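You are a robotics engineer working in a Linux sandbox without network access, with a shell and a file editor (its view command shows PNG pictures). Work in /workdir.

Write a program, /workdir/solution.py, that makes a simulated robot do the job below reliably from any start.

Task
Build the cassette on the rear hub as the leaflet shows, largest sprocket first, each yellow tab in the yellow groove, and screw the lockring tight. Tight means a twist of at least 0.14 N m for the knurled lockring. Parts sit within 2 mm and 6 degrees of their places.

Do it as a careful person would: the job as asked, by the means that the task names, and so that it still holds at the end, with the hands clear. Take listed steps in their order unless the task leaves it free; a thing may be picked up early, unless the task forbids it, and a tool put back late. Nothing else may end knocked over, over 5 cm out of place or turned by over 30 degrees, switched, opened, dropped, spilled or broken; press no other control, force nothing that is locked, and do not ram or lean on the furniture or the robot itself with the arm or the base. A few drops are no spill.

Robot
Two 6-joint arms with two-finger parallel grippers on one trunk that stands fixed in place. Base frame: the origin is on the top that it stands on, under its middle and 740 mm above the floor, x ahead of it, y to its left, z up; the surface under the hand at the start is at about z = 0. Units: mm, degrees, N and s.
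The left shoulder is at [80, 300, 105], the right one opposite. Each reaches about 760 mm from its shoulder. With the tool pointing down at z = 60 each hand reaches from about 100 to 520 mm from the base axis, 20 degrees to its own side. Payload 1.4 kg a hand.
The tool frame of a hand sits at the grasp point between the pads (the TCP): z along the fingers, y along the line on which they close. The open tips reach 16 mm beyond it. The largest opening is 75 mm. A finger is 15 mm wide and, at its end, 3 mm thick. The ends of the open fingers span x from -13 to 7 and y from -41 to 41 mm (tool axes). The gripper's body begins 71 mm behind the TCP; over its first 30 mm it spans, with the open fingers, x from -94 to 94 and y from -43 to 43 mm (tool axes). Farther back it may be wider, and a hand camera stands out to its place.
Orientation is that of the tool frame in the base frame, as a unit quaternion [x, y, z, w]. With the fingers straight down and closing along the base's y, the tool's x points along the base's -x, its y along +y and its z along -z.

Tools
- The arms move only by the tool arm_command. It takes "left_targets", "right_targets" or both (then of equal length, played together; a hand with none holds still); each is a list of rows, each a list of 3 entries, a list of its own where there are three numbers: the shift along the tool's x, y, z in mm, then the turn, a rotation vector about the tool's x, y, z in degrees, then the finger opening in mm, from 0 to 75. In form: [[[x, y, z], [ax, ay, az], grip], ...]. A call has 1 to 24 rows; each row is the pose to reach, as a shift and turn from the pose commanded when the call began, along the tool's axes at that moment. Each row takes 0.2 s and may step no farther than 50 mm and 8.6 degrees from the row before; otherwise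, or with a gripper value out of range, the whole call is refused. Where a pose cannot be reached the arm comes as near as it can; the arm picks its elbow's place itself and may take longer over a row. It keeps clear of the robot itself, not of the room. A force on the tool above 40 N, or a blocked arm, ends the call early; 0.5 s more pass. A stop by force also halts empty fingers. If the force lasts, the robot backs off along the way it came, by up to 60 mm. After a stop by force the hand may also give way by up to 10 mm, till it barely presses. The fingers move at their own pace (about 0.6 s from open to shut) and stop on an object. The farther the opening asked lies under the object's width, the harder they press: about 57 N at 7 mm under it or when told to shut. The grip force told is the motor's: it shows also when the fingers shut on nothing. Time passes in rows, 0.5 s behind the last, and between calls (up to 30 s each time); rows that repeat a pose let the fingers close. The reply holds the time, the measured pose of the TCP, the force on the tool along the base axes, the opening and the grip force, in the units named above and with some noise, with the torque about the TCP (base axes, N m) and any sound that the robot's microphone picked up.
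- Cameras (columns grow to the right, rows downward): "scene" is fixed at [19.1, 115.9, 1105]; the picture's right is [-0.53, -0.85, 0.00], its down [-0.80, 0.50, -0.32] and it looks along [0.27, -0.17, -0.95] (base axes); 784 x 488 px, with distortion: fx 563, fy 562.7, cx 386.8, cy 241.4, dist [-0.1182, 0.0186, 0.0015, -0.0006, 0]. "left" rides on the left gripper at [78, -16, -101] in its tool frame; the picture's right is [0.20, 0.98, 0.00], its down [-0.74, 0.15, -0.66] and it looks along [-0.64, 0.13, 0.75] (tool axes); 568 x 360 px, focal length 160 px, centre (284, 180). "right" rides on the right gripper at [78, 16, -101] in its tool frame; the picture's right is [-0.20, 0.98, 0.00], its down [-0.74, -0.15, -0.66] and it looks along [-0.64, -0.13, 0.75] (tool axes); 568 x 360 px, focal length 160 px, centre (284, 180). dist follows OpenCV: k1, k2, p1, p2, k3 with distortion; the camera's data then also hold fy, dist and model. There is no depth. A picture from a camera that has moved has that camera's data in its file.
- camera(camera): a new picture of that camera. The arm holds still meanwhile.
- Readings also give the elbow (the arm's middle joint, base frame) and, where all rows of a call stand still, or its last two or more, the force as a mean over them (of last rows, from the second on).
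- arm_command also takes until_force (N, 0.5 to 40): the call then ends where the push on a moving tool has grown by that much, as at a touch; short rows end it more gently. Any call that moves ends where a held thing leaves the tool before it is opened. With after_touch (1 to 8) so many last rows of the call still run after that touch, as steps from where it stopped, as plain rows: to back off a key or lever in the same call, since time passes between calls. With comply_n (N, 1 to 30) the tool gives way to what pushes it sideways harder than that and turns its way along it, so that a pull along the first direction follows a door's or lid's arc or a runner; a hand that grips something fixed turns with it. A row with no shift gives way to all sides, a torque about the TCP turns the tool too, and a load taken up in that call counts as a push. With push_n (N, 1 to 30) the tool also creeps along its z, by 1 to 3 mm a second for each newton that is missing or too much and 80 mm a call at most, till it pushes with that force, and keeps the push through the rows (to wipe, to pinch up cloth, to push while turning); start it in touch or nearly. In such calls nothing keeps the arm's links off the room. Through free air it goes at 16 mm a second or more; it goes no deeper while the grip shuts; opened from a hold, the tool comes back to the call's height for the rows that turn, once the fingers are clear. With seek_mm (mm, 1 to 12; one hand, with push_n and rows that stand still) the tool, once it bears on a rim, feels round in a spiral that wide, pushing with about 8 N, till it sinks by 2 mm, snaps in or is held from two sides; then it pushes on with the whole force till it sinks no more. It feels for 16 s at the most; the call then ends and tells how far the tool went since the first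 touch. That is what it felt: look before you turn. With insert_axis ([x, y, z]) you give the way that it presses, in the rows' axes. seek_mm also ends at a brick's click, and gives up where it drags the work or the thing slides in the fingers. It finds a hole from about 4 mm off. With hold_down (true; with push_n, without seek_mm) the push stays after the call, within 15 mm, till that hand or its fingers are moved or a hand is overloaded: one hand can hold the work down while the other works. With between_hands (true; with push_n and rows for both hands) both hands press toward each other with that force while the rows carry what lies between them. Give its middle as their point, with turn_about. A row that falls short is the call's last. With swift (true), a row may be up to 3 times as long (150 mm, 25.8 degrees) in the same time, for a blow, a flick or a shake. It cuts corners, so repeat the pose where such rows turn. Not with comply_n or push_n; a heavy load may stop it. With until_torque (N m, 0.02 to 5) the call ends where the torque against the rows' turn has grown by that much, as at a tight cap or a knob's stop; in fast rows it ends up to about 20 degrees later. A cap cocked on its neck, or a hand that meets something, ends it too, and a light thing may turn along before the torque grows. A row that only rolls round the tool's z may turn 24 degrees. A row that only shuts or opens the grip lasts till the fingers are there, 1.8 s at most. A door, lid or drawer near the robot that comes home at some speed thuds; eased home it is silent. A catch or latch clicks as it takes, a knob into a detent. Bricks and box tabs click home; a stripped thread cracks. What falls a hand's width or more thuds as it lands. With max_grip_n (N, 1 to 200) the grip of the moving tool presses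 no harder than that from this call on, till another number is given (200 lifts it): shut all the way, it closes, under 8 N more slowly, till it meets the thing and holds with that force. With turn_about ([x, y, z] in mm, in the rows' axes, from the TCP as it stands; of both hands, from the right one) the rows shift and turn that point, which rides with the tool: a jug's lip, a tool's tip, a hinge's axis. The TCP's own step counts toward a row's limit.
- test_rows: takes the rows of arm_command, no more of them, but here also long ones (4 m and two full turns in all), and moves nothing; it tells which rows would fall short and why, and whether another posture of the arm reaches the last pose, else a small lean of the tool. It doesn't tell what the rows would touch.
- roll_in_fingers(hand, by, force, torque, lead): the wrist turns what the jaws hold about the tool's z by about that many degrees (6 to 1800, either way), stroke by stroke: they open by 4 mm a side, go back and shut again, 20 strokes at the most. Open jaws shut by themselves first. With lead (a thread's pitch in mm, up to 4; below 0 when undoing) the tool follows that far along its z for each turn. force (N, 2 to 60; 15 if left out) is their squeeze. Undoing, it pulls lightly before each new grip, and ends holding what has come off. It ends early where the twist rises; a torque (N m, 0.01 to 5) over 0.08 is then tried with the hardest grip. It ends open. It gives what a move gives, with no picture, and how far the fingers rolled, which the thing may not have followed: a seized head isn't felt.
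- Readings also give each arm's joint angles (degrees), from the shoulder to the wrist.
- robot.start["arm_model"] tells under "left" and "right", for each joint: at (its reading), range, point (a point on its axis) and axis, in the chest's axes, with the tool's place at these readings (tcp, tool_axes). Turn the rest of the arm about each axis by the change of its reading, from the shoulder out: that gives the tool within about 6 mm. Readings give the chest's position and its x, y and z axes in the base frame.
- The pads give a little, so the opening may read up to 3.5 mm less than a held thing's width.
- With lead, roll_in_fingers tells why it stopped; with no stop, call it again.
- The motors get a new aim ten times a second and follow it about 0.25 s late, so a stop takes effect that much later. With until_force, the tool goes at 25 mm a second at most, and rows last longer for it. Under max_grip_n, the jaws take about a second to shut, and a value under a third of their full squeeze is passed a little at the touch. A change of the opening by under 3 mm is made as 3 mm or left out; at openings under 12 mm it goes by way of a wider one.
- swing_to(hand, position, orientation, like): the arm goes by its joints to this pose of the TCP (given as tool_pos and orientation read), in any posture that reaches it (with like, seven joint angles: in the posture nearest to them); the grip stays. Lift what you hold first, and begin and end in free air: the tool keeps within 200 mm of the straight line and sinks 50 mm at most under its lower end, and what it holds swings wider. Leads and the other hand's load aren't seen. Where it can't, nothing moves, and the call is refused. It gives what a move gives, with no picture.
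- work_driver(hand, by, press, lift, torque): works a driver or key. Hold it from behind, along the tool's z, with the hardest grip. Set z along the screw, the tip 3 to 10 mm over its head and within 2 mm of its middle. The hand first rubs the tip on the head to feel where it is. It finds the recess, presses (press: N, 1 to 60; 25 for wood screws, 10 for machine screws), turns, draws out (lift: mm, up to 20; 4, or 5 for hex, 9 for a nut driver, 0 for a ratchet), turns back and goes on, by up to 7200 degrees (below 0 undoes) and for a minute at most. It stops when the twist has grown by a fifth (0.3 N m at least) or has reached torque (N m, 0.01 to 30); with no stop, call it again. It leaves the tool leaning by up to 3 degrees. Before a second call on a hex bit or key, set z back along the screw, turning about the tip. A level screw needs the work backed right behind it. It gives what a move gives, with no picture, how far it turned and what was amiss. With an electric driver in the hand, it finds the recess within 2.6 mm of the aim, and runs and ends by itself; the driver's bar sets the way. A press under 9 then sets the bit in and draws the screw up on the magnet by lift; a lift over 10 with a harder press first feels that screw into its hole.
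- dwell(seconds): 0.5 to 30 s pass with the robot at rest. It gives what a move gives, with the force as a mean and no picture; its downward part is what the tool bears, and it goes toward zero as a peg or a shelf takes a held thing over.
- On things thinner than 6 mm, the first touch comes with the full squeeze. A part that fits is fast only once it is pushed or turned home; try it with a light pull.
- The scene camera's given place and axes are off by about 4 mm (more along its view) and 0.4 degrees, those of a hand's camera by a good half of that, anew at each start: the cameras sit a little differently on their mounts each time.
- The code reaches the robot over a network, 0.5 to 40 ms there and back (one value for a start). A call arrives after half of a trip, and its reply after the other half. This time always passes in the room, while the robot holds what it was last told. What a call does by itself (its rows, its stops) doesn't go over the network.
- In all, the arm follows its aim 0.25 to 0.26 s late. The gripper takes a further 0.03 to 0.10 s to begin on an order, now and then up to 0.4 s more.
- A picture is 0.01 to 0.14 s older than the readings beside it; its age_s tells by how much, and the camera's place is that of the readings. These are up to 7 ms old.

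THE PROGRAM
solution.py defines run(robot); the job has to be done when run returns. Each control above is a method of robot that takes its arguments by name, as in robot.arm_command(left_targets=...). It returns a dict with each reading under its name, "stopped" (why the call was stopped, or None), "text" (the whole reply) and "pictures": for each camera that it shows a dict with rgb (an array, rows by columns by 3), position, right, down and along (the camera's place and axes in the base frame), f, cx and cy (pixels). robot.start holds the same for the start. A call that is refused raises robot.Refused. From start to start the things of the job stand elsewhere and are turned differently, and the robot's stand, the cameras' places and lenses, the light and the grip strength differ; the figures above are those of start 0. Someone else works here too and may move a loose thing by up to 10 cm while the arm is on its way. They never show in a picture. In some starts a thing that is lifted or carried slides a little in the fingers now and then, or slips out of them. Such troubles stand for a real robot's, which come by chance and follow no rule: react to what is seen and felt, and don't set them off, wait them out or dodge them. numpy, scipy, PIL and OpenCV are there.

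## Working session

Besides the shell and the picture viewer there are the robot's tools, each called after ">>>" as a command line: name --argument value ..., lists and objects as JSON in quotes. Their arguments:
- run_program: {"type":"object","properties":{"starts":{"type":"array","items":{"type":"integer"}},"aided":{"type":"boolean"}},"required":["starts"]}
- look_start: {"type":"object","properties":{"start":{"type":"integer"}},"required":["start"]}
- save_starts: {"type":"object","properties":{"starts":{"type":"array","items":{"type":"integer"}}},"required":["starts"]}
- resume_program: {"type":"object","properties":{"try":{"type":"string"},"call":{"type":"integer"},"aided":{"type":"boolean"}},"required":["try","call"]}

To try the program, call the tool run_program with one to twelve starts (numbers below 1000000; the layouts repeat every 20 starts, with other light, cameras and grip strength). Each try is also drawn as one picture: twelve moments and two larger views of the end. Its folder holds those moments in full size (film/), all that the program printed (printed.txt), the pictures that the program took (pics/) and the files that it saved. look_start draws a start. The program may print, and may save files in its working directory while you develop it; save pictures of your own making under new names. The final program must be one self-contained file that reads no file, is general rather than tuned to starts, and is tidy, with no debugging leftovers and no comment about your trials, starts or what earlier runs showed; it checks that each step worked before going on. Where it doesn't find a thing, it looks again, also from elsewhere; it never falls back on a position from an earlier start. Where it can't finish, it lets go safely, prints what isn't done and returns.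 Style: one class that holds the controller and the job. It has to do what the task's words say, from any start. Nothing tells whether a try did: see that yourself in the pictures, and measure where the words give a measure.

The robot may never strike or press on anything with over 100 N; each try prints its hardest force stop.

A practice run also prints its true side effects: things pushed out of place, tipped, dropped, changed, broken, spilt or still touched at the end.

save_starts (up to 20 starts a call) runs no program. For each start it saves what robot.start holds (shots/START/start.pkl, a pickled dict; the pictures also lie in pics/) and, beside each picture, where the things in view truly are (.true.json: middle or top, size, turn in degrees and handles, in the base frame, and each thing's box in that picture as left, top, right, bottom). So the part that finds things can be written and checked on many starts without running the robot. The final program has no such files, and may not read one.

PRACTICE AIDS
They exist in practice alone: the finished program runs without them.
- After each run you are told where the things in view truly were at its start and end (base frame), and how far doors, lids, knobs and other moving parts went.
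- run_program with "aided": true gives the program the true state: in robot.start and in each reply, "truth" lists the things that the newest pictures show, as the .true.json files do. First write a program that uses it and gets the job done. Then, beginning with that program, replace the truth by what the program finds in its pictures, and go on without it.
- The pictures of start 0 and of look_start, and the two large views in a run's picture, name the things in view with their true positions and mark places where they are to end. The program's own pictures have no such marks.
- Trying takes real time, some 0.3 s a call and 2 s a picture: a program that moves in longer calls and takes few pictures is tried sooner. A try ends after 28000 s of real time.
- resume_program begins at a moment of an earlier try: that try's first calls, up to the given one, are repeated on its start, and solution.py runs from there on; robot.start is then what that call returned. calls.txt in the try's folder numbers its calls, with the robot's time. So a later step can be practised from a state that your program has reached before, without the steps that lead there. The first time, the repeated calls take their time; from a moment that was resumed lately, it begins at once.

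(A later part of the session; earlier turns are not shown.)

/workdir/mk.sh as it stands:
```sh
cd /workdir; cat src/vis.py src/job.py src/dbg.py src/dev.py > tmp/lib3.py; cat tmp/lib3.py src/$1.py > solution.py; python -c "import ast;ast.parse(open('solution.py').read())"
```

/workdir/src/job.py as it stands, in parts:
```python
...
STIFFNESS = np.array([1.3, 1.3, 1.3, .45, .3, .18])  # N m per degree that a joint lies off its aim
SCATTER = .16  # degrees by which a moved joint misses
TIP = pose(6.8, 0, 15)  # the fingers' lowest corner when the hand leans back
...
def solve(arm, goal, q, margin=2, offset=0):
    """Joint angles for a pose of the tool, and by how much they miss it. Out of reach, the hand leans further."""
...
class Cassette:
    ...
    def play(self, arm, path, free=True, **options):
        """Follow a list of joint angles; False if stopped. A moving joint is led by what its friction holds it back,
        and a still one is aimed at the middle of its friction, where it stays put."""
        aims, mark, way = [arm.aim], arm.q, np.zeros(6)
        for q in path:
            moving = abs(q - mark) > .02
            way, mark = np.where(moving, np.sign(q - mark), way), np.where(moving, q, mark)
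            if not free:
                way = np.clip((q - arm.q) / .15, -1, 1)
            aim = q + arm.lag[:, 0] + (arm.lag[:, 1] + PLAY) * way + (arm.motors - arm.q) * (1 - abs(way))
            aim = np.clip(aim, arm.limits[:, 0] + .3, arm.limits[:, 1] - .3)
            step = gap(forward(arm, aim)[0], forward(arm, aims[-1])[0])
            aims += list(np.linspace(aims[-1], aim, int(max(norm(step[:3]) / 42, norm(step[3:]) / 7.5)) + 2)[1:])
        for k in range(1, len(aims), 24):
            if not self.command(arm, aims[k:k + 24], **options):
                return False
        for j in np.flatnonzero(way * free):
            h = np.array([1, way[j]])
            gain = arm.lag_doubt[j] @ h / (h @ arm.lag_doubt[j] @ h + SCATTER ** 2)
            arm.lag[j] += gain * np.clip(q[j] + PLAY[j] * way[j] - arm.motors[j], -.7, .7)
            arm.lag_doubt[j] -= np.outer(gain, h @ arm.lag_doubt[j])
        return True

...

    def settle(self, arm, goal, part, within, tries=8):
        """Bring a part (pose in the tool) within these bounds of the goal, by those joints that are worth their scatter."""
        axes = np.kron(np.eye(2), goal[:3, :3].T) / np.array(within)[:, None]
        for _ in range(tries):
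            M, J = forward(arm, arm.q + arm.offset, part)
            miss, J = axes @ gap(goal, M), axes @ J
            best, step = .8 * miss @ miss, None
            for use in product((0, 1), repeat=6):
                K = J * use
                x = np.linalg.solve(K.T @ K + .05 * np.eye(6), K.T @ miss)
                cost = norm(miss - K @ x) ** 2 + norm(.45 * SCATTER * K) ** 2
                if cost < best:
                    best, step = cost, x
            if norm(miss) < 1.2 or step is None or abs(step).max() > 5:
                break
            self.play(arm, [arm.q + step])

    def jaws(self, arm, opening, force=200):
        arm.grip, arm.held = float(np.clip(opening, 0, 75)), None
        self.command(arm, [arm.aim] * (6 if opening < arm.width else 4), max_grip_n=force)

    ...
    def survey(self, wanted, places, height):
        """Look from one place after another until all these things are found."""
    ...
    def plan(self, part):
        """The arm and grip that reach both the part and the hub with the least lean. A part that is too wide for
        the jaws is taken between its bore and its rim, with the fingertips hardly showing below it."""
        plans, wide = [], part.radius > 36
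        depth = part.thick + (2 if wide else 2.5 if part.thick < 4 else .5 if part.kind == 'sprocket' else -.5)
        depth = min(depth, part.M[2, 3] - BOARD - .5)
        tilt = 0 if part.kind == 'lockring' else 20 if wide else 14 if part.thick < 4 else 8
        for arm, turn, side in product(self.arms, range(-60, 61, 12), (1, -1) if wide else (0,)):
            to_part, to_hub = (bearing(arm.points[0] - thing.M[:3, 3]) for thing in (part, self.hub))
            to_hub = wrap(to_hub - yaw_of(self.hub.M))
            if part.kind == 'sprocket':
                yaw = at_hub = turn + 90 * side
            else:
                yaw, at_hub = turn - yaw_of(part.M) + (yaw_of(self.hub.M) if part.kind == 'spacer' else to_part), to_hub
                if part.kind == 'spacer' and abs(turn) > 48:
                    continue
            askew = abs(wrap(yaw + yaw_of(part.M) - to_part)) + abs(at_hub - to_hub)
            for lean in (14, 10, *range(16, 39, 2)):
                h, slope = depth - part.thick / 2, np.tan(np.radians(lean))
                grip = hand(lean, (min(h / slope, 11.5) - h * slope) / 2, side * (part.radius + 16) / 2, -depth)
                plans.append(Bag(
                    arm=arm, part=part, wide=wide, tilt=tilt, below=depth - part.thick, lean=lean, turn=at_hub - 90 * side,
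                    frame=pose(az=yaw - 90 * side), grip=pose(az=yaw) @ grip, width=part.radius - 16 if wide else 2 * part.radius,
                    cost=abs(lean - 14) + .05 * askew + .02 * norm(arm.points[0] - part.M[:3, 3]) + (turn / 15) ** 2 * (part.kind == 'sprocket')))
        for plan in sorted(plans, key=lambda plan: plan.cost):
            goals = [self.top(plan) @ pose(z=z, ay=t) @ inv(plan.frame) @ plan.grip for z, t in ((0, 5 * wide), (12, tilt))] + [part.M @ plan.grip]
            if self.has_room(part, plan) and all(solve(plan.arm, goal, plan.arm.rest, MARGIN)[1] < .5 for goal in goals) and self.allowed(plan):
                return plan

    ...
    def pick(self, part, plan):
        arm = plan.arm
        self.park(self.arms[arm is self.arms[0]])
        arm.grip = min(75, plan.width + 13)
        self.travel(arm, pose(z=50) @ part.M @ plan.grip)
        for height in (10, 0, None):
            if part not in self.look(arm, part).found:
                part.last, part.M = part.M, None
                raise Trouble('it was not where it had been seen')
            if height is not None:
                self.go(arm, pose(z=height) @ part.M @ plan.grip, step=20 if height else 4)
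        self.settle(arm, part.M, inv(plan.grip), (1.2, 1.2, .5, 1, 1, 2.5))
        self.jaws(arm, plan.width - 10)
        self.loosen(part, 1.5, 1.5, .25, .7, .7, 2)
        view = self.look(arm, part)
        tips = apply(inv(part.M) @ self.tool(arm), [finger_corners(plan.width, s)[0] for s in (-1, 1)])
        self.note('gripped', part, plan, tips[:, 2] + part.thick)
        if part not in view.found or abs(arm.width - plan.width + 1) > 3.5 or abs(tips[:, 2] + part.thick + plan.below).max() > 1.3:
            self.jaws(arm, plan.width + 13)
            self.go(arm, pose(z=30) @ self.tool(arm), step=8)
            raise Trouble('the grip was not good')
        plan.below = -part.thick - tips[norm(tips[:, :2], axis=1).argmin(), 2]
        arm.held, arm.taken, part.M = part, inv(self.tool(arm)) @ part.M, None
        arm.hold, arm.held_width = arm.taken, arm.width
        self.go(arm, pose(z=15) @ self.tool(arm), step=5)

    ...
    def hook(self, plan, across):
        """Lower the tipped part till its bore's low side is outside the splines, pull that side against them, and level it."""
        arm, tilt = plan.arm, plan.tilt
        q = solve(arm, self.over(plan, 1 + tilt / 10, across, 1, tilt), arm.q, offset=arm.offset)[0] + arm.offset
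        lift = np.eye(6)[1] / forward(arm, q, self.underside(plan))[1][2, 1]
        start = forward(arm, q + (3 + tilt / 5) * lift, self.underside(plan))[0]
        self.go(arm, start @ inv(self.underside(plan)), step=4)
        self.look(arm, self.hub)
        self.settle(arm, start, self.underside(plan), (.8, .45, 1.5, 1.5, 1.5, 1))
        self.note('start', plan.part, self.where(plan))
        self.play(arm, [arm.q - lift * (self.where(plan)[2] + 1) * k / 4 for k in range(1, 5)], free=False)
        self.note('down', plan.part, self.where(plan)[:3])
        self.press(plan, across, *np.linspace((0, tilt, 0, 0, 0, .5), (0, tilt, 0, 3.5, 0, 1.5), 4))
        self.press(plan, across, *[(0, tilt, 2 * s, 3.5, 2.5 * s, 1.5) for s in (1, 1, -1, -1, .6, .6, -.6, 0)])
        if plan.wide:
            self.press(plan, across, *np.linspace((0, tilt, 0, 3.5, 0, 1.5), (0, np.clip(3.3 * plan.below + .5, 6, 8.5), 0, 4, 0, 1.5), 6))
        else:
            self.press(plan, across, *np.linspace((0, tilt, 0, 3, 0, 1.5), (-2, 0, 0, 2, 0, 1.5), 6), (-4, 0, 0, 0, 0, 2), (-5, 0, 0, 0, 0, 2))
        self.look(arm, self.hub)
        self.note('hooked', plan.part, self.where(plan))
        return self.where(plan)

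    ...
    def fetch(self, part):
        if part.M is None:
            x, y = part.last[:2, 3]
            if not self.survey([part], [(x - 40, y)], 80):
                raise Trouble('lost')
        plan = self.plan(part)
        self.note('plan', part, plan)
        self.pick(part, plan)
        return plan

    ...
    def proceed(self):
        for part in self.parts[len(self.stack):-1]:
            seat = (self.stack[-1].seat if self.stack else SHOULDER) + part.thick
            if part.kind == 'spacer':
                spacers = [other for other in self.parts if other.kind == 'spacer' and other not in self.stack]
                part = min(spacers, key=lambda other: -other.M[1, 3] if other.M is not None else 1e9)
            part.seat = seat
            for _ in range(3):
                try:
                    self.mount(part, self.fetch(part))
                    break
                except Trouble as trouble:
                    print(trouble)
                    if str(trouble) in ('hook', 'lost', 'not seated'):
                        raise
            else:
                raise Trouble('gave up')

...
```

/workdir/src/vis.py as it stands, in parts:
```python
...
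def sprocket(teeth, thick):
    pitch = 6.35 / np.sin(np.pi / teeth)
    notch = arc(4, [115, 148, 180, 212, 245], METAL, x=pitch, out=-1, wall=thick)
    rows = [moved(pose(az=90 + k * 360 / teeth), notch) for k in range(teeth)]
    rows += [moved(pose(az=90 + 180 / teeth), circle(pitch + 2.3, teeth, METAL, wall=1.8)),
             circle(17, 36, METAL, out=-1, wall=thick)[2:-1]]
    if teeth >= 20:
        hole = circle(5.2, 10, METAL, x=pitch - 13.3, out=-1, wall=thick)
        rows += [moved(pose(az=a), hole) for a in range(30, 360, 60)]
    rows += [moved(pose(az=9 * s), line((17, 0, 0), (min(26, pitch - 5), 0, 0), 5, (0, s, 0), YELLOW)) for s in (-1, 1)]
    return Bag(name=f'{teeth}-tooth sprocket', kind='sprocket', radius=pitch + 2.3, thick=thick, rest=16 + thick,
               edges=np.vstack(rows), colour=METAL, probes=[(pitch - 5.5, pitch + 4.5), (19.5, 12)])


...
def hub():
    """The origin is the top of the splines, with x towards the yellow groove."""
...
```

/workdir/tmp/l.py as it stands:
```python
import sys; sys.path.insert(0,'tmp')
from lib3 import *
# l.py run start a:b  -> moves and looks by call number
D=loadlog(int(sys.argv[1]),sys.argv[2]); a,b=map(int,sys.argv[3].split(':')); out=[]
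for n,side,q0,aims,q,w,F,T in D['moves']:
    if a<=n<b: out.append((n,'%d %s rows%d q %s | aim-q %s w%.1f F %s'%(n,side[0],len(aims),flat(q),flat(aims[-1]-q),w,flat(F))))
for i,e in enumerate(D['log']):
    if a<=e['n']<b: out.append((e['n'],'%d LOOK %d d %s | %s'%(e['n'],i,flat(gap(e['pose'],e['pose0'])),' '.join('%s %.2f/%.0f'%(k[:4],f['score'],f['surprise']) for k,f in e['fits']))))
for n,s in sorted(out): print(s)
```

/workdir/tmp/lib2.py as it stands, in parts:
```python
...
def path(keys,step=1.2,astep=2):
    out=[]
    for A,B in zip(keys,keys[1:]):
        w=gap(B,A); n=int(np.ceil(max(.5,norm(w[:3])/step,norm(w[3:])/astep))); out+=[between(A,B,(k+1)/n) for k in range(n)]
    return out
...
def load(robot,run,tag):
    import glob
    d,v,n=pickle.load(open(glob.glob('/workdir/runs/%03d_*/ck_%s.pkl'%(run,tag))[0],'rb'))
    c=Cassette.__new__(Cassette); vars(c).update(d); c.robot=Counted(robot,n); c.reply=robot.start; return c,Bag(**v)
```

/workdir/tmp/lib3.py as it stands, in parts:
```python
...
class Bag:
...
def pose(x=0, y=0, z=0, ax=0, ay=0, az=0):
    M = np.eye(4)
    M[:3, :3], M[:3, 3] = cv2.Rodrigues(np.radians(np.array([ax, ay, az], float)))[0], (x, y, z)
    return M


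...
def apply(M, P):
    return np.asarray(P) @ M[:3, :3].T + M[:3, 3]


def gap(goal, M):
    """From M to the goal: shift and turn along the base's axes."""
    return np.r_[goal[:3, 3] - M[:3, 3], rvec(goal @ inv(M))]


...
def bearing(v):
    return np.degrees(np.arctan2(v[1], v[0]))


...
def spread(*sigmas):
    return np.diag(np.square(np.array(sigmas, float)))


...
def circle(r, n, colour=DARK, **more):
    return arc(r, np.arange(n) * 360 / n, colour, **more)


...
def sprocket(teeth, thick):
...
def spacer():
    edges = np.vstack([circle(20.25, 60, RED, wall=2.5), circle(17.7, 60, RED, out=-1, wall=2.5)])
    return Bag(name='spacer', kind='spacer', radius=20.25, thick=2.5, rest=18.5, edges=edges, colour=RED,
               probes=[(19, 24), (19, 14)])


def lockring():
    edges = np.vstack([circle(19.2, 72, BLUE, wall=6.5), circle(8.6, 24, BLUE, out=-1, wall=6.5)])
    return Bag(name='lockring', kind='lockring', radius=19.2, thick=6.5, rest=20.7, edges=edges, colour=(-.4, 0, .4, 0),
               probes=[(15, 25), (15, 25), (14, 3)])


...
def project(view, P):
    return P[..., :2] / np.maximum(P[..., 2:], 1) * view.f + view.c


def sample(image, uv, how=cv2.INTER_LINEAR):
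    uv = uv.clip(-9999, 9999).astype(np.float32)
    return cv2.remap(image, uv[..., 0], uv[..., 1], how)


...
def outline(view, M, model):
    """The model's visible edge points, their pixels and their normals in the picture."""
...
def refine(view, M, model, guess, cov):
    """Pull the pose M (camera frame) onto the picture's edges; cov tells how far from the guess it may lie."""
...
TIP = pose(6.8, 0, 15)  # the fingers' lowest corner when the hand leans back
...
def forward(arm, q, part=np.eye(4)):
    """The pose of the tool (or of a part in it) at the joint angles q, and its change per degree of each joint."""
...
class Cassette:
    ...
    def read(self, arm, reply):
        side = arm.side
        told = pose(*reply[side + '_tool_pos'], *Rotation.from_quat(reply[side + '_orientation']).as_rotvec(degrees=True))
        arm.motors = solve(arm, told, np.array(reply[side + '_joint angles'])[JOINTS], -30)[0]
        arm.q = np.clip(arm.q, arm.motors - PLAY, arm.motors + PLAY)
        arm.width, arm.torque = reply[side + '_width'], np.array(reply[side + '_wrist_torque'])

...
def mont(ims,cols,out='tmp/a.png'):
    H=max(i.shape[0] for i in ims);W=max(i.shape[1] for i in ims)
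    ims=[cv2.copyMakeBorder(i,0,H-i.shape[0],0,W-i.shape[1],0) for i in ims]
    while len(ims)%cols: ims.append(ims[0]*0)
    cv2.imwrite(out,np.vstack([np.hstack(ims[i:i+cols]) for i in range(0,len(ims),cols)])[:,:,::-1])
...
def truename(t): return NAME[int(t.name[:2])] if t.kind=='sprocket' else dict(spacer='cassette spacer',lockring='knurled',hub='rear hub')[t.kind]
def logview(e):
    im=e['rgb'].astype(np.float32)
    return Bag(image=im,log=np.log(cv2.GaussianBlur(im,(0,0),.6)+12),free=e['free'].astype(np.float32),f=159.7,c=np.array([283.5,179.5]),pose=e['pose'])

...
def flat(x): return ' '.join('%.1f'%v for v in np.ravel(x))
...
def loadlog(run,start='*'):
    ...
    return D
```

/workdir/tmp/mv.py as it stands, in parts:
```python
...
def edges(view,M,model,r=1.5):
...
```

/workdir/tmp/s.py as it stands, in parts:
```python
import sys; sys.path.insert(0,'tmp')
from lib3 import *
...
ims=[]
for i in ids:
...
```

>>> run_program --starts '[0]' --aided true

```text
start 0: the program ran to its end; ended at 403 s after 451 calls; force stops 0; side effects: cog is still touched; picture: runs/037_start0/film.png
truly, at the start (base frame, mm): twenty eight tooth sprocket middle [425.0, 185.0, 17.0], turned -82.0 degrees; cassette spacer middle [226.0, 94.0, 17.0], turned -90.0 degrees; twenty six tooth sprocket middle [428.0, -448.0, 17.0], turned -104.0 degrees; cassette spacer middle [226.0, 19.0, 17.0], turned -90.0 degrees; twenty four tooth sprocket middle [435.0, 40.0, 17.0], turned -85.0 degrees; cassette spacer middle [226.0, -56.0, 17.0], turned -90.0 degrees; twenty two tooth sprocket middle [438.0, -310.0, 17.0], turned -73.0 degrees; cassette spacer middle [226.0, -131.0, 17.0], turned -90.0 degrees; twenty tooth sprocket middle [285.0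, 200.0, 17.0], turned -99.0 degrees; cassette spacer middle [226.0, -206.0, 17.0], turned -90.0 degrees; eighteen tooth sprocket middle [295.0, -465.0, 17.0], turned -78.0 degrees; cassette spacer middle [226.0, -281.0, 17.0], turned -90.0 degrees; sixteen tooth sprocket middle [310.0, 85.0, 17.0], turned -96.0 degrees; cassette spacer middle [226.0, -356.0, 17.0], turned -90.0 degrees; fourteen tooth sprocket middle [320.0, -358.0, 17.0], turned -106.0 degrees; twelve tooth sprocket middle [320.0, -8.0, 18.0], turned -80.0 degrees
truly, at the end (base frame, mm): twenty eight tooth sprocket middle [425.0, 185.0, 17.0], turned -82.0 degrees; cassette spacer middle [226.0, 94.0, 17.0], turned -90.0 degrees; twenty six tooth sprocket middle [428.0, -448.0, 17.0], turned -104.0 degrees; cassette spacer middle [226.0, 19.0, 17.0], turned -90.0 degrees; twenty four tooth sprocket middle [435.0, 40.0, 17.0], turned -85.0 degrees; cassette spacer middle [226.0, -56.0, 17.0], turned -90.0 degrees; twenty two tooth sprocket middle [438.0, -310.0, 17.0], turned -73.0 degrees; cassette spacer middle [226.0, -131.0, 17.0], turned -90.0 degrees; twenty tooth sprocket middle [285.0, 200.0, 17.0], turned -99.0 degrees; cassette spacer middle [226.0, -206.0, 17.0], turned -90.0 degrees; cassette spacer middle [226.0, -281.0, 17.0], turned -90.0 degrees; sixteen tooth sprocket middle [310.0, 85.0, 17.0], turned -96.0 degrees; cassette spacer middle [226.0, -356.0, 17.0], turned -90.0 degrees; fourteen tooth sprocket middle [320.0, -358.0, 17.0], turned -106.0 degrees; twelve tooth sprocket middle [320.0, -8.0, 18.0], turned -80.0 degrees; knurled lockring middle [329.0, -265.0, 15.0], turned 87.0 degrees
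far 19.8 47.6 43.0 66.0 85.9 -18.1
  A 1 err+ -0.04±0.22 err- -0.09±0.17 others 0.35 max 0.79
  A 2 err+ 0.44±0.54 err- 0.95±0.36 others 0.30 max 0.48
  B 1 err+ 0.00±0.24 err- 0.01±0.11 others 0.36 max 0.79
  B 2 err+ 0.76±0.36 err- 0.35±0.37 others 0.27 max 0.51
  C 1 err+ -0.27±0.24 err- -0.16±0.12 others 0.30 max 0.75
  C 2 err+ 0.47±0.26 err- 0.05±0.46 others 0.31 max 0.97
solution.py:935: RuntimeWarning: Mean of empty slice.
  R=np.array(R); print(' ',var,j,'err+ %.2f±%.2f err- %.2f±%.2f others %.2f max %.2f'%(R[R[:,1]>0,2].mean(),R[R[:,1]>0,2].std(),R[R[:,1]<0,2].mean(),R[R[:,1]<0,2].std(),R[:,3].mean(),R[:,3].max()))
  ret = ret.dtype.type(ret / rcount)
  ret = _var(a, axis=axis, dtype=dtype, out=out, ddof=ddof,
  arrmean = um.true_divide(arrmean, div, out=arrmean,
  ret = ret.dtype.type(ret / rcount)
  D 1 err+ -0.18±0.19 err- nan±nan others 0.30 max 0.54
  D 2 err+ nan±nan err- -0.24±0.41 others 0.31 max 0.82
mid -0.5 25.7 86.8 59.4 78.0 -50.1
  A 1 err+ 0.32±0.00 err- -0.21±0.10 others 0.18 max 0.26
  A 2 err+ 0.12±0.12 err- 0.08±0.27 others 0.14 max 0.29
  B 1 err+ -0.07±0.06 err- -0.09±0.08 others 0.14 max 0.20
  B 2 err+ 0.37±0.15 err- 0.19±0.19 others 0.16 max 0.34
  C 1 err+ nan±nan err- -0.21±0.09 others 0.22 max 0.41
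  C 2 err+ 0.27±0.00 err- -0.03±0.13 others 0.14 max 0.32
  D 1 err+ -0.20±0.07 err- -0.20±0.09 others 0.25 max 0.49
  D 2 err+ nan±nan err- -0.22±0.15 others 0.20 max 0.48
```

```bash
cd /workdir && cat > tmp/k2.py <<'E'
import sys; sys.path.insert(0,'tmp')
from lib3 import *
D=loadlog(36,0); arm=Bag(**D['arms'][1]); out=pickle.load(open('runs/037_start0/out.pkl','rb'))
for name in ('far','mid'):
  for var in 'ABC':
    for j in (1,2):
        R=np.array([np.r_[np.sign(d[j]),gap(forward(arm,q+d,TIP)[0],forward(arm,q,TIP)[0])[2],gap(forward(arm,q1,TIP)[0],forward(arm,q,TIP)[0])[:3],q1-q] for n,v,jj,q,d,q1 in out if (n,v,jj)==(name,var,j)])
        print(name,var,j,'want',flat(R[:,1]),'\n         got ',flat(R[:,4]),' xy sd',R[:,2:4].std(0), 'joint sd',R[:,5:].std(0))
E
python tmp/k2.py
```

```text
far A 1 want -2.2 -3.3 -1.2 -3.3 -1.7 -2.0 -3.0 -1.9 2.3 -0.9 2.8 2.3 -1.7 2.9 
         got  -0.8 -1.2 -0.9 -1.1 -0.5 -0.8 -1.9 -0.2 4.2 -2.4 1.5 4.2 -3.1 0.7  xy sd [0.52 0.56] joint sd [0.07 0.25 0.38 0.23 0.09 0.05]
far A 2 want -1.0 -1.2 0.7 1.1 -0.8 -0.9 -1.7 0.9 -1.3 2.0 -2.0 -1.6 1.3 -0.9 
         got  -0.8 -4.5 2.3 6.0 -3.2 -2.9 -5.8 6.6 -7.5 6.5 -5.1 -6.8 7.4 -0.9  xy sd [2.6  0.81] joint sd [0.05 0.13 1.04 0.3  0.06 0.08]
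far B 1 want 1.3 3.3 -2.1 1.1 2.4 2.8 -2.4 -3.2 0.9 -2.2 2.0 1.0 -2.5 -3.0 
         got  1.5 1.3 -5.2 1.4 3.5 1.2 -3.5 -2.7 3.3 -2.3 3.4 1.4 -3.6 -3.8  xy sd [0.66 0.64] joint sd [0.08 0.32 0.4  0.25 0.06 0.05]
far B 2 want 1.4 -0.9 -1.7 1.2 -1.3 1.6 -0.7 1.7 1.5 -1.6 0.8 1.7 -0.8 0.6 
         got  5.5 -1.8 -5.7 5.9 -5.0 3.5 -1.4 1.1 1.0 -3.8 1.6 7.5 -3.7 0.3  xy sd [2.42 1.  ] joint sd [0.06 0.18 0.89 0.27 0.08 0.07]
far C 1 want 3.0 3.0 -3.0 2.0 1.5 0.9 -2.5 -2.6 2.9 1.5 1.4 2.5 -2.9 -3.3 
         got  -0.0 1.8 -2.4 0.1 0.6 -0.5 -0.2 -0.6 2.2 -0.1 0.2 2.5 -3.6 0.3  xy sd [0.71 0.76] joint sd [0.09 0.2  0.32 0.23 0.07 0.08]
far C 2 want 0.7 1.2 1.9 1.2 1.4 -0.6 1.6 -1.9 1.8 1.9 1.5 0.9 1.7 0.9 
         got  -0.5 1.2 2.2 4.1 3.4 -3.5 -1.1 -2.6 0.8 1.2 2.9 -0.6 1.8 2.0  xy sd [1.09 0.68] joint sd [0.06 0.22 0.58 0.34 0.08 0.06]
mid A 1 want 1.1 -2.1 2.0 0.9 1.4 1.4 1.9 1.5 1.8 2.3 2.0 1.3 1.5 1.4 
         got  0.7 -3.4 0.9 0.1 0.7 0.7 0.6 1.0 0.7 1.1 1.1 1.1 0.6 0.8  xy sd [0.5  0.34] joint sd [0.07 0.19 0.1  0.12 0.07 0.08]
mid A 2 want -0.6 0.7 0.8 0.9 -0.9 -1.2 -1.7 1.5 1.5 1.5 -1.2 1.7 -1.4 -1.1 
         got  -1.7 0.3 1.4 1.3 -0.9 -1.2 -3.1 2.1 0.2 1.9 -2.2 4.4 -2.8 -1.1  xy sd [2.07 0.44] joint sd [0.09 0.07 0.43 0.12 0.07 0.1 ]
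mid B 1 want 0.8 1.6 1.1 0.9 1.6 2.2 -1.2 2.2 1.7 -0.9 2.5 1.4 -1.2 -2.3 
         got  1.0 1.5 0.4 0.3 1.0 1.2 -0.9 0.9 0.6 -1.0 1.5 2.0 -0.5 -2.2  xy sd [0.32 0.33] joint sd [0.07 0.16 0.09 0.08 0.09 0.07]
mid B 2 want -0.6 1.4 -0.7 1.0 0.8 -1.6 1.0 1.8 1.3 -1.4 1.2 -0.9 1.0 -1.8 
         got  -1.7 2.8 -3.1 1.3 1.5 -3.3 1.1 1.8 2.0 -2.2 2.9 -3.2 2.1 -3.0  xy sd [2.58 0.4 ] joint sd [0.07 0.06 0.56 0.11 0.08 0.09]
mid C 1 want 1.1 2.6 2.2 1.4 1.9 1.4 1.4 1.7 0.7 1.6 2.6 1.2 2.1 1.5 
         got  0.3 0.1 -0.6 -0.6 0.2 -0.5 -1.3 -1.2 -0.3 -0.6 0.3 -0.5 0.4 -0.7  xy sd [0.46 0.31] joint sd [0.07 0.09 0.08 0.16 0.09 0.09]
mid C 2 want 0.7 1.7 0.5 0.9 1.9 0.8 1.7 1.4 1.7 1.4 -1.0 1.6 0.5 1.1 
         got  0.5 0.6 0.4 1.1 2.8 2.4 1.6 1.7 2.0 0.8 -3.0 0.2 0.1 1.4  xy sd [1.41 0.43] joint sd [0.07 0.07 0.23 0.11 0.06 0.06]
```

```bash
cd /workdir && cat > tmp/b.py <<'E'
import sys; sys.path.insert(0,'tmp')
from lib3 import *
# b.py run:start ... : believed minus true place of the held part near the hub, in camera-bearing axes
for a in sys.argv[1:]:
    L=loadlog(*[int(x) for x in a.split(':')])['log']; R={}
    for i,e in enumerate(L):
        if not e['held']: continue
        T=e['truth']; T=T.get('things',[]) if isinstance(T,dict) else T
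        t=sprocket(int(e['held'][:2]),4.3 if e['held'][:2]=='12' else 1.8) if e['held'][0].isdigit() else spacer() if e['held']=='spacer' else lockring()
        c=[x['centre'] for x in T if x['name'].startswith(truename(t))]; H=e['things'][0][1]
        h=[x['centre'] for ee in L for x in (ee['truth'].get('things',[]) if isinstance(ee['truth'],dict) else ee['truth']) if x['name'].startswith('rear hub')]
        if not c: continue
        c=np.array(max(c,key=lambda p:p[2]))-[*np.mean(h,0)[:2],140.8]
        P=e['pose']@inv(e['mount'])@e['hold']; b=apply(P,[0,0,-t.thick/2])-H[:3,3]
        if b[2]>15: continue
        cam=bearing(e['pose'][:3,3]-H[:3,3]); R.setdefault((e['side'],'wide' if t.radius>36 else 'od'),[]).append(pose(az=-cam)[:3,:3]@(b-c))
    for k,v in R.items(): print(a,k,len(v),'mean',np.mean(v,0),'sd',np.std(v,0))
E
python tmp/b.py 30:2 31:2 31:0 34:2 35:2 36:2 36:0
```

```text
numpy/_core/fromnumeric.py:3860: RuntimeWarning: Mean of empty slice.
  return _methods._mean(a, axis=axis, dtype=dtype,
numpy/_core/_methods.py:144: RuntimeWarning: invalid value encountered in scalar divide
  ret = ret.dtype.type(ret / rcount)
Traceback (most recent call last):
  File "/workdir/tmp/b.py", line 13, in <module>
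    c=np.array(max(c,key=lambda p:p[2]))-[*np.mean(h,0)[:2],140.8]
                                           ~~~~~~~~~~~~^^^^
IndexError: invalid index to scalar variable.
```

```bash
cd /workdir && sed -i "s/        if not c: continue/        if not c or not h: continue/" tmp/b.py && python tmp/b.py 30:2 31:2 31:0 34:2 35:2 36:2 36:0
```

```text
(no output)
```

```bash
cd /workdir && python - <<'E'
import sys; sys.path.insert(0,'tmp')
from lib3 import *
L=loadlog(36,2)['log']
T=L[22]['truth']; print(type(T)); print([ (x['name'],x['centre']) for x in (T['things'] if isinstance(T,dict) else T)]); print(T if not isinstance(T,dict) else T.keys())
E
```

```text
<class 'list'>
[('twenty eight tooth sprocket', [350.0, 20.0, 148.0]), ('cassette spacer', [226.0, 244.0, 17.0]), ('twenty six tooth sprocket', [428.0, -298.0, 17.0]), ('cassette spacer', [226.0, 169.0, 17.0]), ('twenty four tooth sprocket', [435.0, 190.0, 17.0]), ('cassette spacer', [226.0, 94.0, 17.0]), ('twenty two tooth sprocket', [438.0, -160.0, 17.0]), ('cassette spacer', [226.0, 19.0, 17.0]), ('twenty tooth sprocket', [285.0, 350.0, 17.0]), ('cassette spacer', [226.0, -56.0, 17.0]), ('eighteen tooth sprocket', [295.0, -315.0, 17.0]), ('cassette spacer', [226.0, -131.0, 17.0]), ('sixteen tooth sprocket', [310.0, 235.0, 17.0]), ('cassette spacer', [226.0, -206.0, 17.0]), ('fourteen tooth sprocket', [320.0, -208.0, 17.0]), ('twelve tooth sprocket', [320.0, 142.0, 18.0])]
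[{'name': 'twenty eight tooth sprocket', 'centre': [350.0, 20.0, 148.0], 'size': [116.0, 118.0, 2.0], 'yaw': -89.0, 'tilt': 21, 'foot_top_z': [123.0, 173.0]}, {'name': 'cassette spacer', 'centre': [226.0, 244.0, 17.0], 'size': [40.0, 41.0, 3.0], 'yaw': -90.0, 'tilt': 0, 'foot_top_z': [16.0, 19.0]}, {'name': 'twenty six tooth sprocket', 'centre': [428.0, -298.0, 17.0], 'size': [108.0, 110.0, 2.0], 'yaw': -104.0, 'tilt': 0, 'foot_top_z': [16.0, 18.0]}, {'name': 'cassette spacer', 'centre': [226.0, 169.0, 17.0], 'size': [40.0, 41.0, 3.0], 'yaw': -90.0, 'tilt': 0, 'foot_top_z': [16.0, 19.0]}, {'name': 'twenty four tooth sprocket', 'centre': [435.0, 190.0, 17.0], 'size': [100.0, 102.0, 2.0], 'yaw': -85.0, 'tilt': 0, 'foot_top_z': [16.0, 18.0]}, {'name': 'cassette spacer', 'centre': [226.0, 94.0, 17.0], 'size': [40.0, 41.0, 3.0], 'yaw': -90.0, 'tilt': 0, 'foot_top_z': [16.0, 19.0]}, {'name': 'twenty two tooth sprocket', 'centre': [438.0, -160.0, 17.0], 'size': [92.0, 94.0, 2.0], 'yaw': -73.0, 'tilt': 0, 'foot_top_z': [16.0, 18.0]}, {'name': 'cassette spacer', 'centre': [226.0, 19.0, 17.0], 'size': [40.0, 41.0, 3.0], 'yaw': -90.0, 'tilt': 0, 'foot_top_z': [16.0, 19.0]}, {'name': 'twenty tooth sprocket', 'centre': [285.0, 350.0, 17.0], 'size': [84.0, 86.0, 2.0], 'yaw': -99.0, 'tilt': 0, 'foot_top_z': [16.0, 18.0]}, {'name': 'cassette spacer', 'centre': [226.0, -56.0, 17.0], 'size': [40.0, 41.0, 3.0], 'yaw': -90.0, 'tilt': 0, 'foot_top_z': [16.0, 19.0]}, {'name': 'eighteen tooth sprocket', 'centre': [295.0, -315.0, 17.0], 'size': [76.0, 78.0, 2.0], 'yaw': -78.0, 'tilt': 0, 'foot_top_z': [16.0, 18.0]}, {'name': 'cassette spacer', 'centre': [226.0, -131.0, 17.0], 'size': [40.0, 41.0, 3.0], 'yaw': -90.0, 'tilt': 0, 'foot_top_z': [16.0, 19.0]}, {'name': 'sixteen tooth sprocket', 'centre':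 [310.0, 235.0, 17.0], 'size': [68.0, 70.0, 2.0], 'yaw': -96.0, 'tilt': 0, 'foot_top_z': [16.0, 18.0]}, {'name': 'cassette spacer', 'centre': [226.0, -206.0, 17.0], 'size': [40.0, 41.0, 3.0], 'yaw': -90.0, 'tilt': 0, 'foot_top_z': [16.0, 19.0]}, {'name': 'fourteen tooth sprocket', 'centre': [320.0, -208.0, 17.0], 'size': [61.0, 61.0, 2.0], 'yaw': -106.0, 'tilt': 0, 'foot_top_z': [16.0, 18.0]}, {'name': 'twelve tooth sprocket', 'centre': [320.0, 142.0, 18.0], 'size': [53.0, 53.0, 4.0], 'yaw': -80.0, 'tilt': 0, 'foot_top_z': [16.0, 20.0]}]
```

```bash
cd /workdir && python - <<'E'
s=open('tmp/b.py').read()
s=s.replace(s[s.index("        h=[x"):s.index("        if not c")],"        h=[[50*round(H[0,3]/50)+.3,50*round((H[1,3]+130)/50)-130-.2]]\n")
open('tmp/b.py','w').write(s)
E
python tmp/b.py 30:2 31:2 31:0 34:2 35:2 36:2 36:0
```

```text
30:2 ('left', 'wide') 4 mean [ 0.71 -0.28  0.74] sd [0.21 0.14 0.44]
30:2 ('left', 'od') 12 mean [-0.79 -0.66 38.5 ] sd [ 0.53  0.47 17.33]
30:2 ('right', 'wide') 2 mean [ 0.76 -0.   -0.63] sd [0.09 0.14 0.06]
31:2 ('left', 'wide') 10 mean [ 0.19 -0.23 -0.  ] sd [0.25 0.39 0.36]
31:0 ('left', 'wide') 4 mean [-0.38  0.16 -0.07] sd [0.45 0.36 0.27]
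31:0 ('right', 'od') 2 mean [-0.28 -0.19 -0.55] sd [0.1  0.13 0.12]
31:0 ('right', 'wide') 2 mean [ 0.32 -0.24  0.1 ] sd [0.05 0.13 0.39]
34:2 ('left', 'wide') 16 mean [1.41 0.09 0.24] sd [0.66 0.47 0.7 ]
35:2 ('left', 'wide') 2 mean [1.78 0.07 1.07] sd [0.1  0.17 0.15]
35:2 ('left', 'od') 2 mean [ 0.37 -0.38  1.45] sd [0.05 0.24 0.84]
36:2 ('left', 'wide') 6 mean [ 1.34 -0.02  1.39] sd [0.55 0.38 0.63]
36:2 ('left', 'od') 6 mean [-0.39 -0.03  1.38] sd [0.4  0.52 1.29]
36:2 ('right', 'wide') 4 mean [1.58 0.87 1.02] sd [0.08 0.23 0.23]
36:0 ('left', 'wide') 2 mean [ 1.48 -0.24  0.34] sd [0.31 0.1  0.12]
36:0 ('right', 'od') 4 mean [-0.78 -0.69  0.69] sd [0.51 0.34 1.24]
36:0 ('right', 'wide') 2 mean [1.57 0.11 0.96] sd [0.16 0.35 0.25]
```

```bash
cd /workdir && cat > tmp/sc.py <<'E'
import sys; sys.path.insert(0,'tmp')
from lib3 import *
from scipy.optimize import least_squares
def model(n): return sprocket(int(n[:2]),4.3 if n[:2]=='12' else 1.8) if n[0].isdigit() else dict(spacer=spacer,lockring=lockring,hub=hub)[n]()
rows=[]
for a in sys.argv[1:]:
    L=loadlog(*[int(x) for x in a.split(':')])['log']
    for i,e in enumerate(L):
        T=e['truth']; v=logview(e); C=[];W=[];N=[];S=[]
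        if e['tag']: continue
        for n,M in e['things']:
            if M is None or n in('hub','lockring'): continue
            t=model(n); c=[x['centre'] for x in T if x['name'].startswith(truename(t)) and norm(np.array(x['centre'][:2])-M[:2,3])<15 and x['centre'][2]<20]
            G=inv(v.pose)@M
            if not c or G[2,3]<30 or norm(G[:3,3])>260: continue
            uv=project(v,apply(G,t.edges[:,:3]))
            if (sample(v.free,uv[None])[0]>.99).mean()<.6: continue
            ray=np.r_[inv(G)[:3,3],0,0,0]
            f=refine(v,G,t.edges,G,spread(1,1,1,.3,.3,1)+.03**2*np.outer(ray,ray))
            if f.score<.6: continue
            C.append(f.M[:3,3]); W.append([*c[0][:2],t.rest]); N.append(n[:3]); S.append(f.swell)
        if len(C)<4: continue
        C=np.array(C);W=np.array(W); d=norm(C,axis=1); P0=v.pose.copy()
        def res(x): Q=apply(inv(P0@pose(*x)),W); return np.r_[(Q/norm(Q,axis=1)[:,None]-C/d[:,None]).ravel()*160/.2,x[3:]/.4]
        r=least_squares(res,np.zeros(6)); Q=apply(inv(P0@pose(*r.x)),W)
        for n,dd,q,s in zip(N,d,Q,S): rows.append((a,e['side'],n,dd,100*(dd/norm(q)-1),s))
import collections
for key in (lambda r:r[2],lambda r:(r[0],r[1],r[2]=='spa'),lambda r:(r[2]=='spa',int(r[3]//50*50))):
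    G=collections.defaultdict(list)
    for r in rows: G[key(r)].append(r[3:])
    for k in sorted(G): x=np.array(G[k]); print(k,len(x),'dist %.0f  err%% %.2f±%.2f swell %.2f'%(x[:,0].mean(),np.median(x[:,1]),x[:,1].std(),x[:,2].mean()))
E
python tmp/sc.py 30:2 31:0 36:2 36:0
```

```text
12- 10 dist 237  err% 0.80±1.11 swell -0.46
16- 13 dist 217  err% -0.39±0.72 swell -0.16
20- 6 dist 235  err% -0.66±0.29 swell -0.28
24- 2 dist 239  err% -0.63±0.09 swell -0.13
28- 2 dist 169  err% -0.35±0.12 swell -0.25
spa 29 dist 187  err% -0.41±0.54 swell 0.23
('30:2', 'left', False) 14 dist 229  err% -0.69±0.71 swell -0.30
('30:2', 'left', True) 14 dist 192  err% -0.55±0.46 swell 0.21
('31:0', 'left', False) 4 dist 189  err% -0.39±0.77 swell -0.01
('31:0', 'right', False) 2 dist 220  err% 1.04±1.07 swell -0.41
('31:0', 'right', True) 2 dist 161  err% -0.08±0.26 swell 0.25
('36:0', 'right', False) 4 dist 227  err% 0.79±0.59 swell -0.31
('36:0', 'right', True) 4 dist 162  err% 0.07±0.15 swell 0.23
('36:2', 'left', False) 9 dist 235  err% -0.45±1.01 swell -0.31
('36:2', 'left', True) 9 dist 196  err% -0.75±0.70 swell 0.27
(False, 100) 1 dist 142  err% -1.62±0.00 swell -0.17
(False, 150) 3 dist 172  err% -0.47±0.54 swell -0.40
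(False, 200) 26 dist 231  err% -0.35±0.84 swell -0.23
(False, 250) 3 dist 255  err% 1.02±1.38 swell -0.57
(True, 100) 2 dist 147  err% -0.57±0.03 swell 0.17
(True, 150) 18 dist 172  err% -0.55±0.40 swell 0.21
(True, 200) 8 dist 221  err% -0.28±0.64 swell 0.29
(True, 250) 1 dist 264  err% 0.83±0.00 swell 0.24
```

```bash
cd /workdir && cat > tmp/unwrap.py <<'E'
import sys; sys.path.insert(0,'tmp')
from lib3 import *
# rectified top view of a held/near sprocket with the model drawn on it
ims=[]
for a in sys.argv[1:]:
    r,s,i,n=a.split(':'); e=loadlog(int(r),s)['log'][int(i)]; v=logview(e); t=sprocket(int(n),4.3 if n=='12' else 1.8)
    G=inv(e['mount'])@e['hold'] if e['held'] else inv(e['pose'])@[M for k,M in e['things'] if k.startswith(n)][0]
    R=t.radius+4; k=7; g=np.arange(-R,R,1/k); X,Y=np.meshgrid(g,-g)
    im=sample(v.image,project(v,apply(G,np.dstack([X,Y,X*0]))),cv2.INTER_CUBIC).clip(0,255).astype(np.uint8)
    P,uv,_=outline(v,G,t.edges); eye=inv(G)[:3,3]; P=P+(eye-P)*(-P[:,2:]/(eye[2]-P[:,2:]))
    for p in P: cv2.circle(im,(int(round((p[0]+R)*k)),int(round((R-p[1])*k))),1,(255,0,255),-1)
    ims.append(im); print(a,'eye',eye)
mont(ims,2)
E
python tmp/unwrap.py 36:2:16:28 36:2:12:28 36:2:52:24 36:0:41:24
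```

```text
36:2:16:28 eye [  -0.46 -110.48  103.33]
36:2:12:28 eye [   0.95 -111.86  101.8 ]
36:2:52:24 eye [   4.38 -109.97   99.16]
36:0:41:24 eye [43.55 95.31 92.68]
```

View /workdir/tmp/a.png

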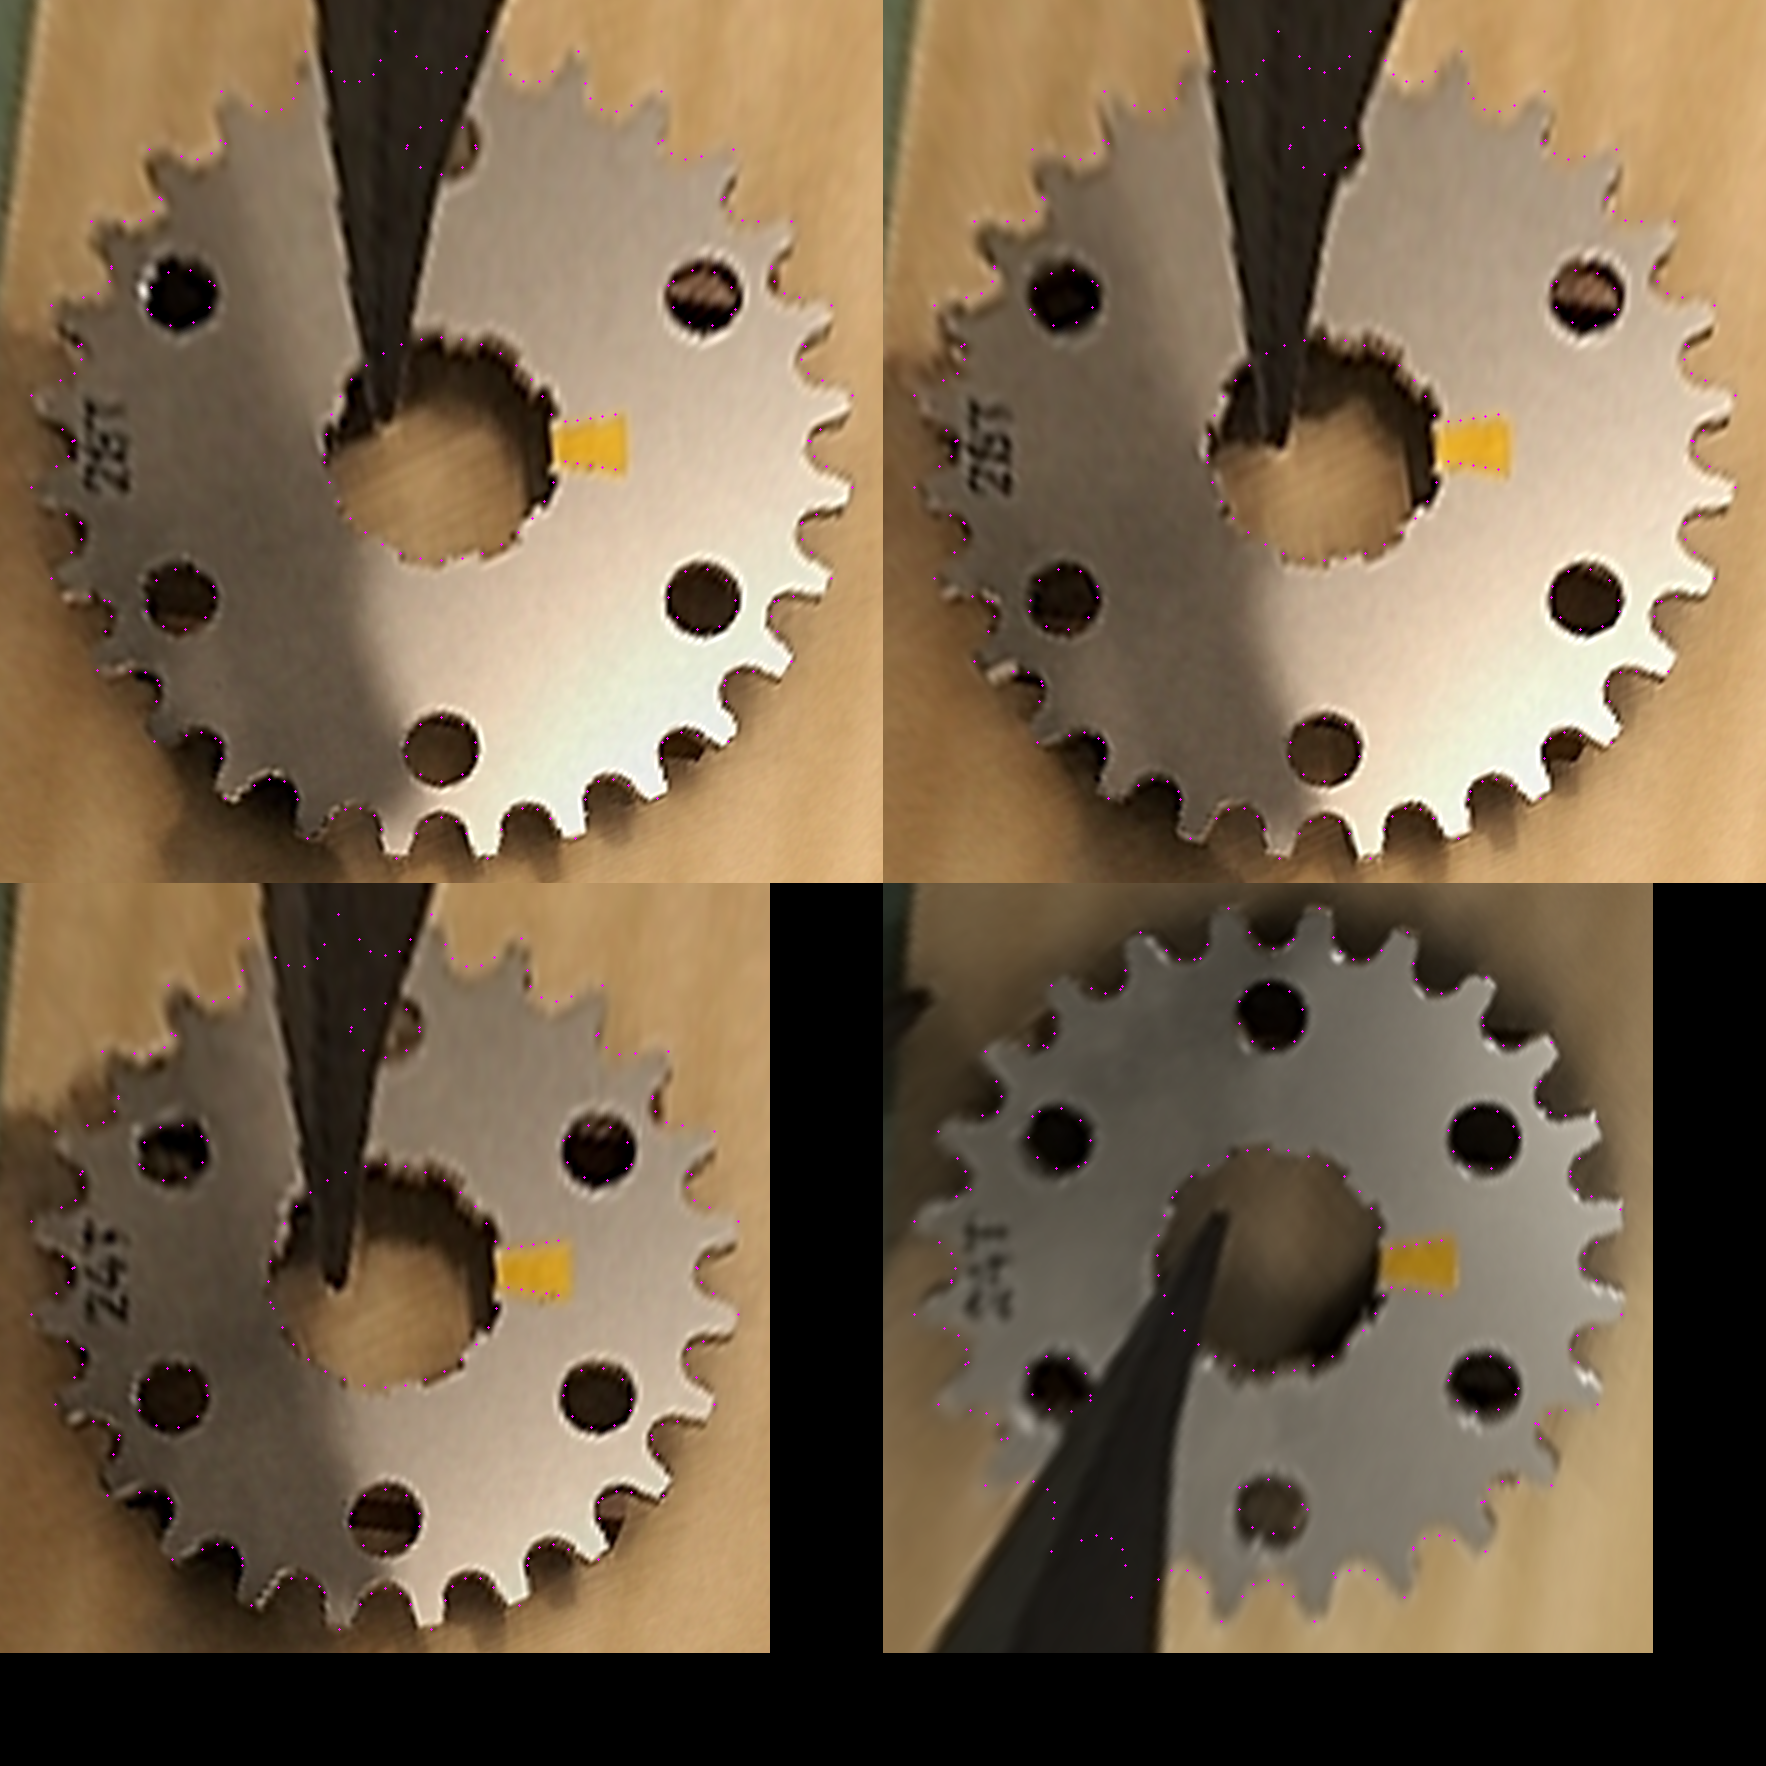

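```bash
cd /workdir && python - <<'E'
s=open('src/vis.py').read()
s=s.replace("    pitch = 6.35 / np.sin(np.pi / teeth)\n","    pitch = 6.4 / np.sin(np.pi / teeth)\n")
s=s.replace("radius=pitch + 2.3, thick=thick","radius=pitch + 2, thick=thick")
open('src/vis.py','w').write(s)
s=open('src/job.py').read()
s=s.replace("SCATTER = .16  # degrees by which a moved joint misses","SCATTER = np.array([.16, .12, .4, .16, .14, .14])  # degrees by which a moved joint misses")
s=s.replace("+ SCATTER ** 2)","+ SCATTER[j] ** 2)")
old=s[s.index("    def settle(self"):s.index("    def jaws(self")]
new='''    def settle(self, arm, goal, part, within):
        """Bring a part (pose in the tool) within these bounds of the goal, by those joints that are worth their scatter."""
        axes, resting = np.kron(np.eye(2), goal[:3, :3].T) / np.array(within)[:, None], False
        for tries in range(20):
            M, J = forward(arm, arm.q + arm.offset, part)
            miss, J = axes @ gap(goal, M), axes @ J
            best, step = .8 * miss @ miss, None
            for use in product((0, 1), repeat=6):
                K = J * use
                x = np.linalg.solve(K.T @ K + .05 * np.eye(6), K.T @ miss)
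                cost = norm(miss - K @ x) ** 2 + norm(.4 * SCATTER * K) ** 2
                if cost < best:
                    best, step = cost, x
            if abs(miss).max() < 1 + tries / 25 or step is None or abs(step).max() > 5:
                if resting:
                    break
                resting = self.play(arm, [arm.q])
            else:
                resting = not self.play(arm, [arm.q + step * share for share in (.2, .6, 1)])

'''
s=s.replace(old,new)
s=s.replace("depth = part.thick + (2 if wide else","depth = part.thick + (1.8 if wide else")
s=s.replace("(1.2, 1.2, .5, 1, 1, 2.5)","(1.6, 1.6, .6, 1, 1, 2.5)")
s=s.replace("(.8, .45, 1.5, 1.5, 1.5, 1)","(1, .6, 2, 2, 2, 1.2)")
s=s.replace("for _ in range(3):\n                try","for _ in range(6):\n                try")
s=s.replace("""            x, y = part.last[:2, 3]
            if not self.survey([part], [(x - 40, y)], 80):
""","""            x, y = getattr(part, 'last', self.hub.M)[:2, 3]
            places = [(x - 40, y)] + [(self.hub.M[0, 3] + dx, self.hub.M[1, 3] + dy) for dx in (30, -60) for dy in (-190, 190, -300, 300)]
            if not self.survey([part], places, 80):
""")
open('src/job.py','w').write(s)
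E
sh mk.sh y2; python tmp/l.py 36 2 0:40 | grep LOOK | cut -c1-200; python tmp/s.py 36 2 0:11 1 0,0,568,300 3
```

```text
4 LOOK 0 d 0.0 0.0 0.0 0.0 0.0 0.0 | 
8 LOOK 1 d 0.0 0.0 0.0 -0.0 -0.0 -0.0 | 
12 LOOK 2 d 0.0 0.0 0.0 0.0 -0.0 0.0 | hub 1.00/1
15 LOOK 3 d 0.0 0.0 0.0 -0.0 -0.0 0.0 | lock 1.00/0 spac 0.99/0 spac 0.98/0 spac 0.90/0 spac 0.90/0 18-t 0.77/0
18 LOOK 4 d -7.4 -1.8 2.8 0.0 0.1 0.3 | lock 1.00/0 hub 0.99/9 18-t 0.84/3 spac 0.92/0 14-t 0.76/0
22 LOOK 5 d 0.0 0.0 0.0 -0.0 0.0 -0.0 | 20-t 0.92/0 spac 1.00/0 spac 1.00/0 spac 0.96/0 16-t 0.86/0
25 LOOK 6 d 0.9 -1.6 1.9 -0.7 -0.3 0.2 | 20-t 0.90/1 16-t 0.93/0 spac 1.00/0 spac 0.91/1 spac 0.80/1 12-t 0.78/0
29 LOOK 7 d 1.6 -0.6 -1.5 0.4 -0.1 -1.4 | 14-t 0.76/3 18-t 0.91/3 lock 1.00/7 26-t 0.72/1
32 LOOK 8 d 4.1 -6.3 0.2 -0.2 0.3 -1.5 | hub 0.92/1 26-t 0.76/1 12-t 0.58/1 20-t 0.41/6 lock 1.00/2 16-t 0.57/2
36 LOOK 9 d -1.8 -1.6 -0.1 0.2 0.3 0.9 | hub 0.99/1 12-t 0.99/2 16-t 0.98/3 26-t 0.64/2 lock 1.00/4 24-t 0.91/0
39 LOOK 10 d -0.2 -0.3 -0.3 -0.1 -0.1 0.0 | 20-t 0.87/0 16-t 0.99/2 24-t 0.93/1 12-t 0.84/2 28-t 0.88/0
```

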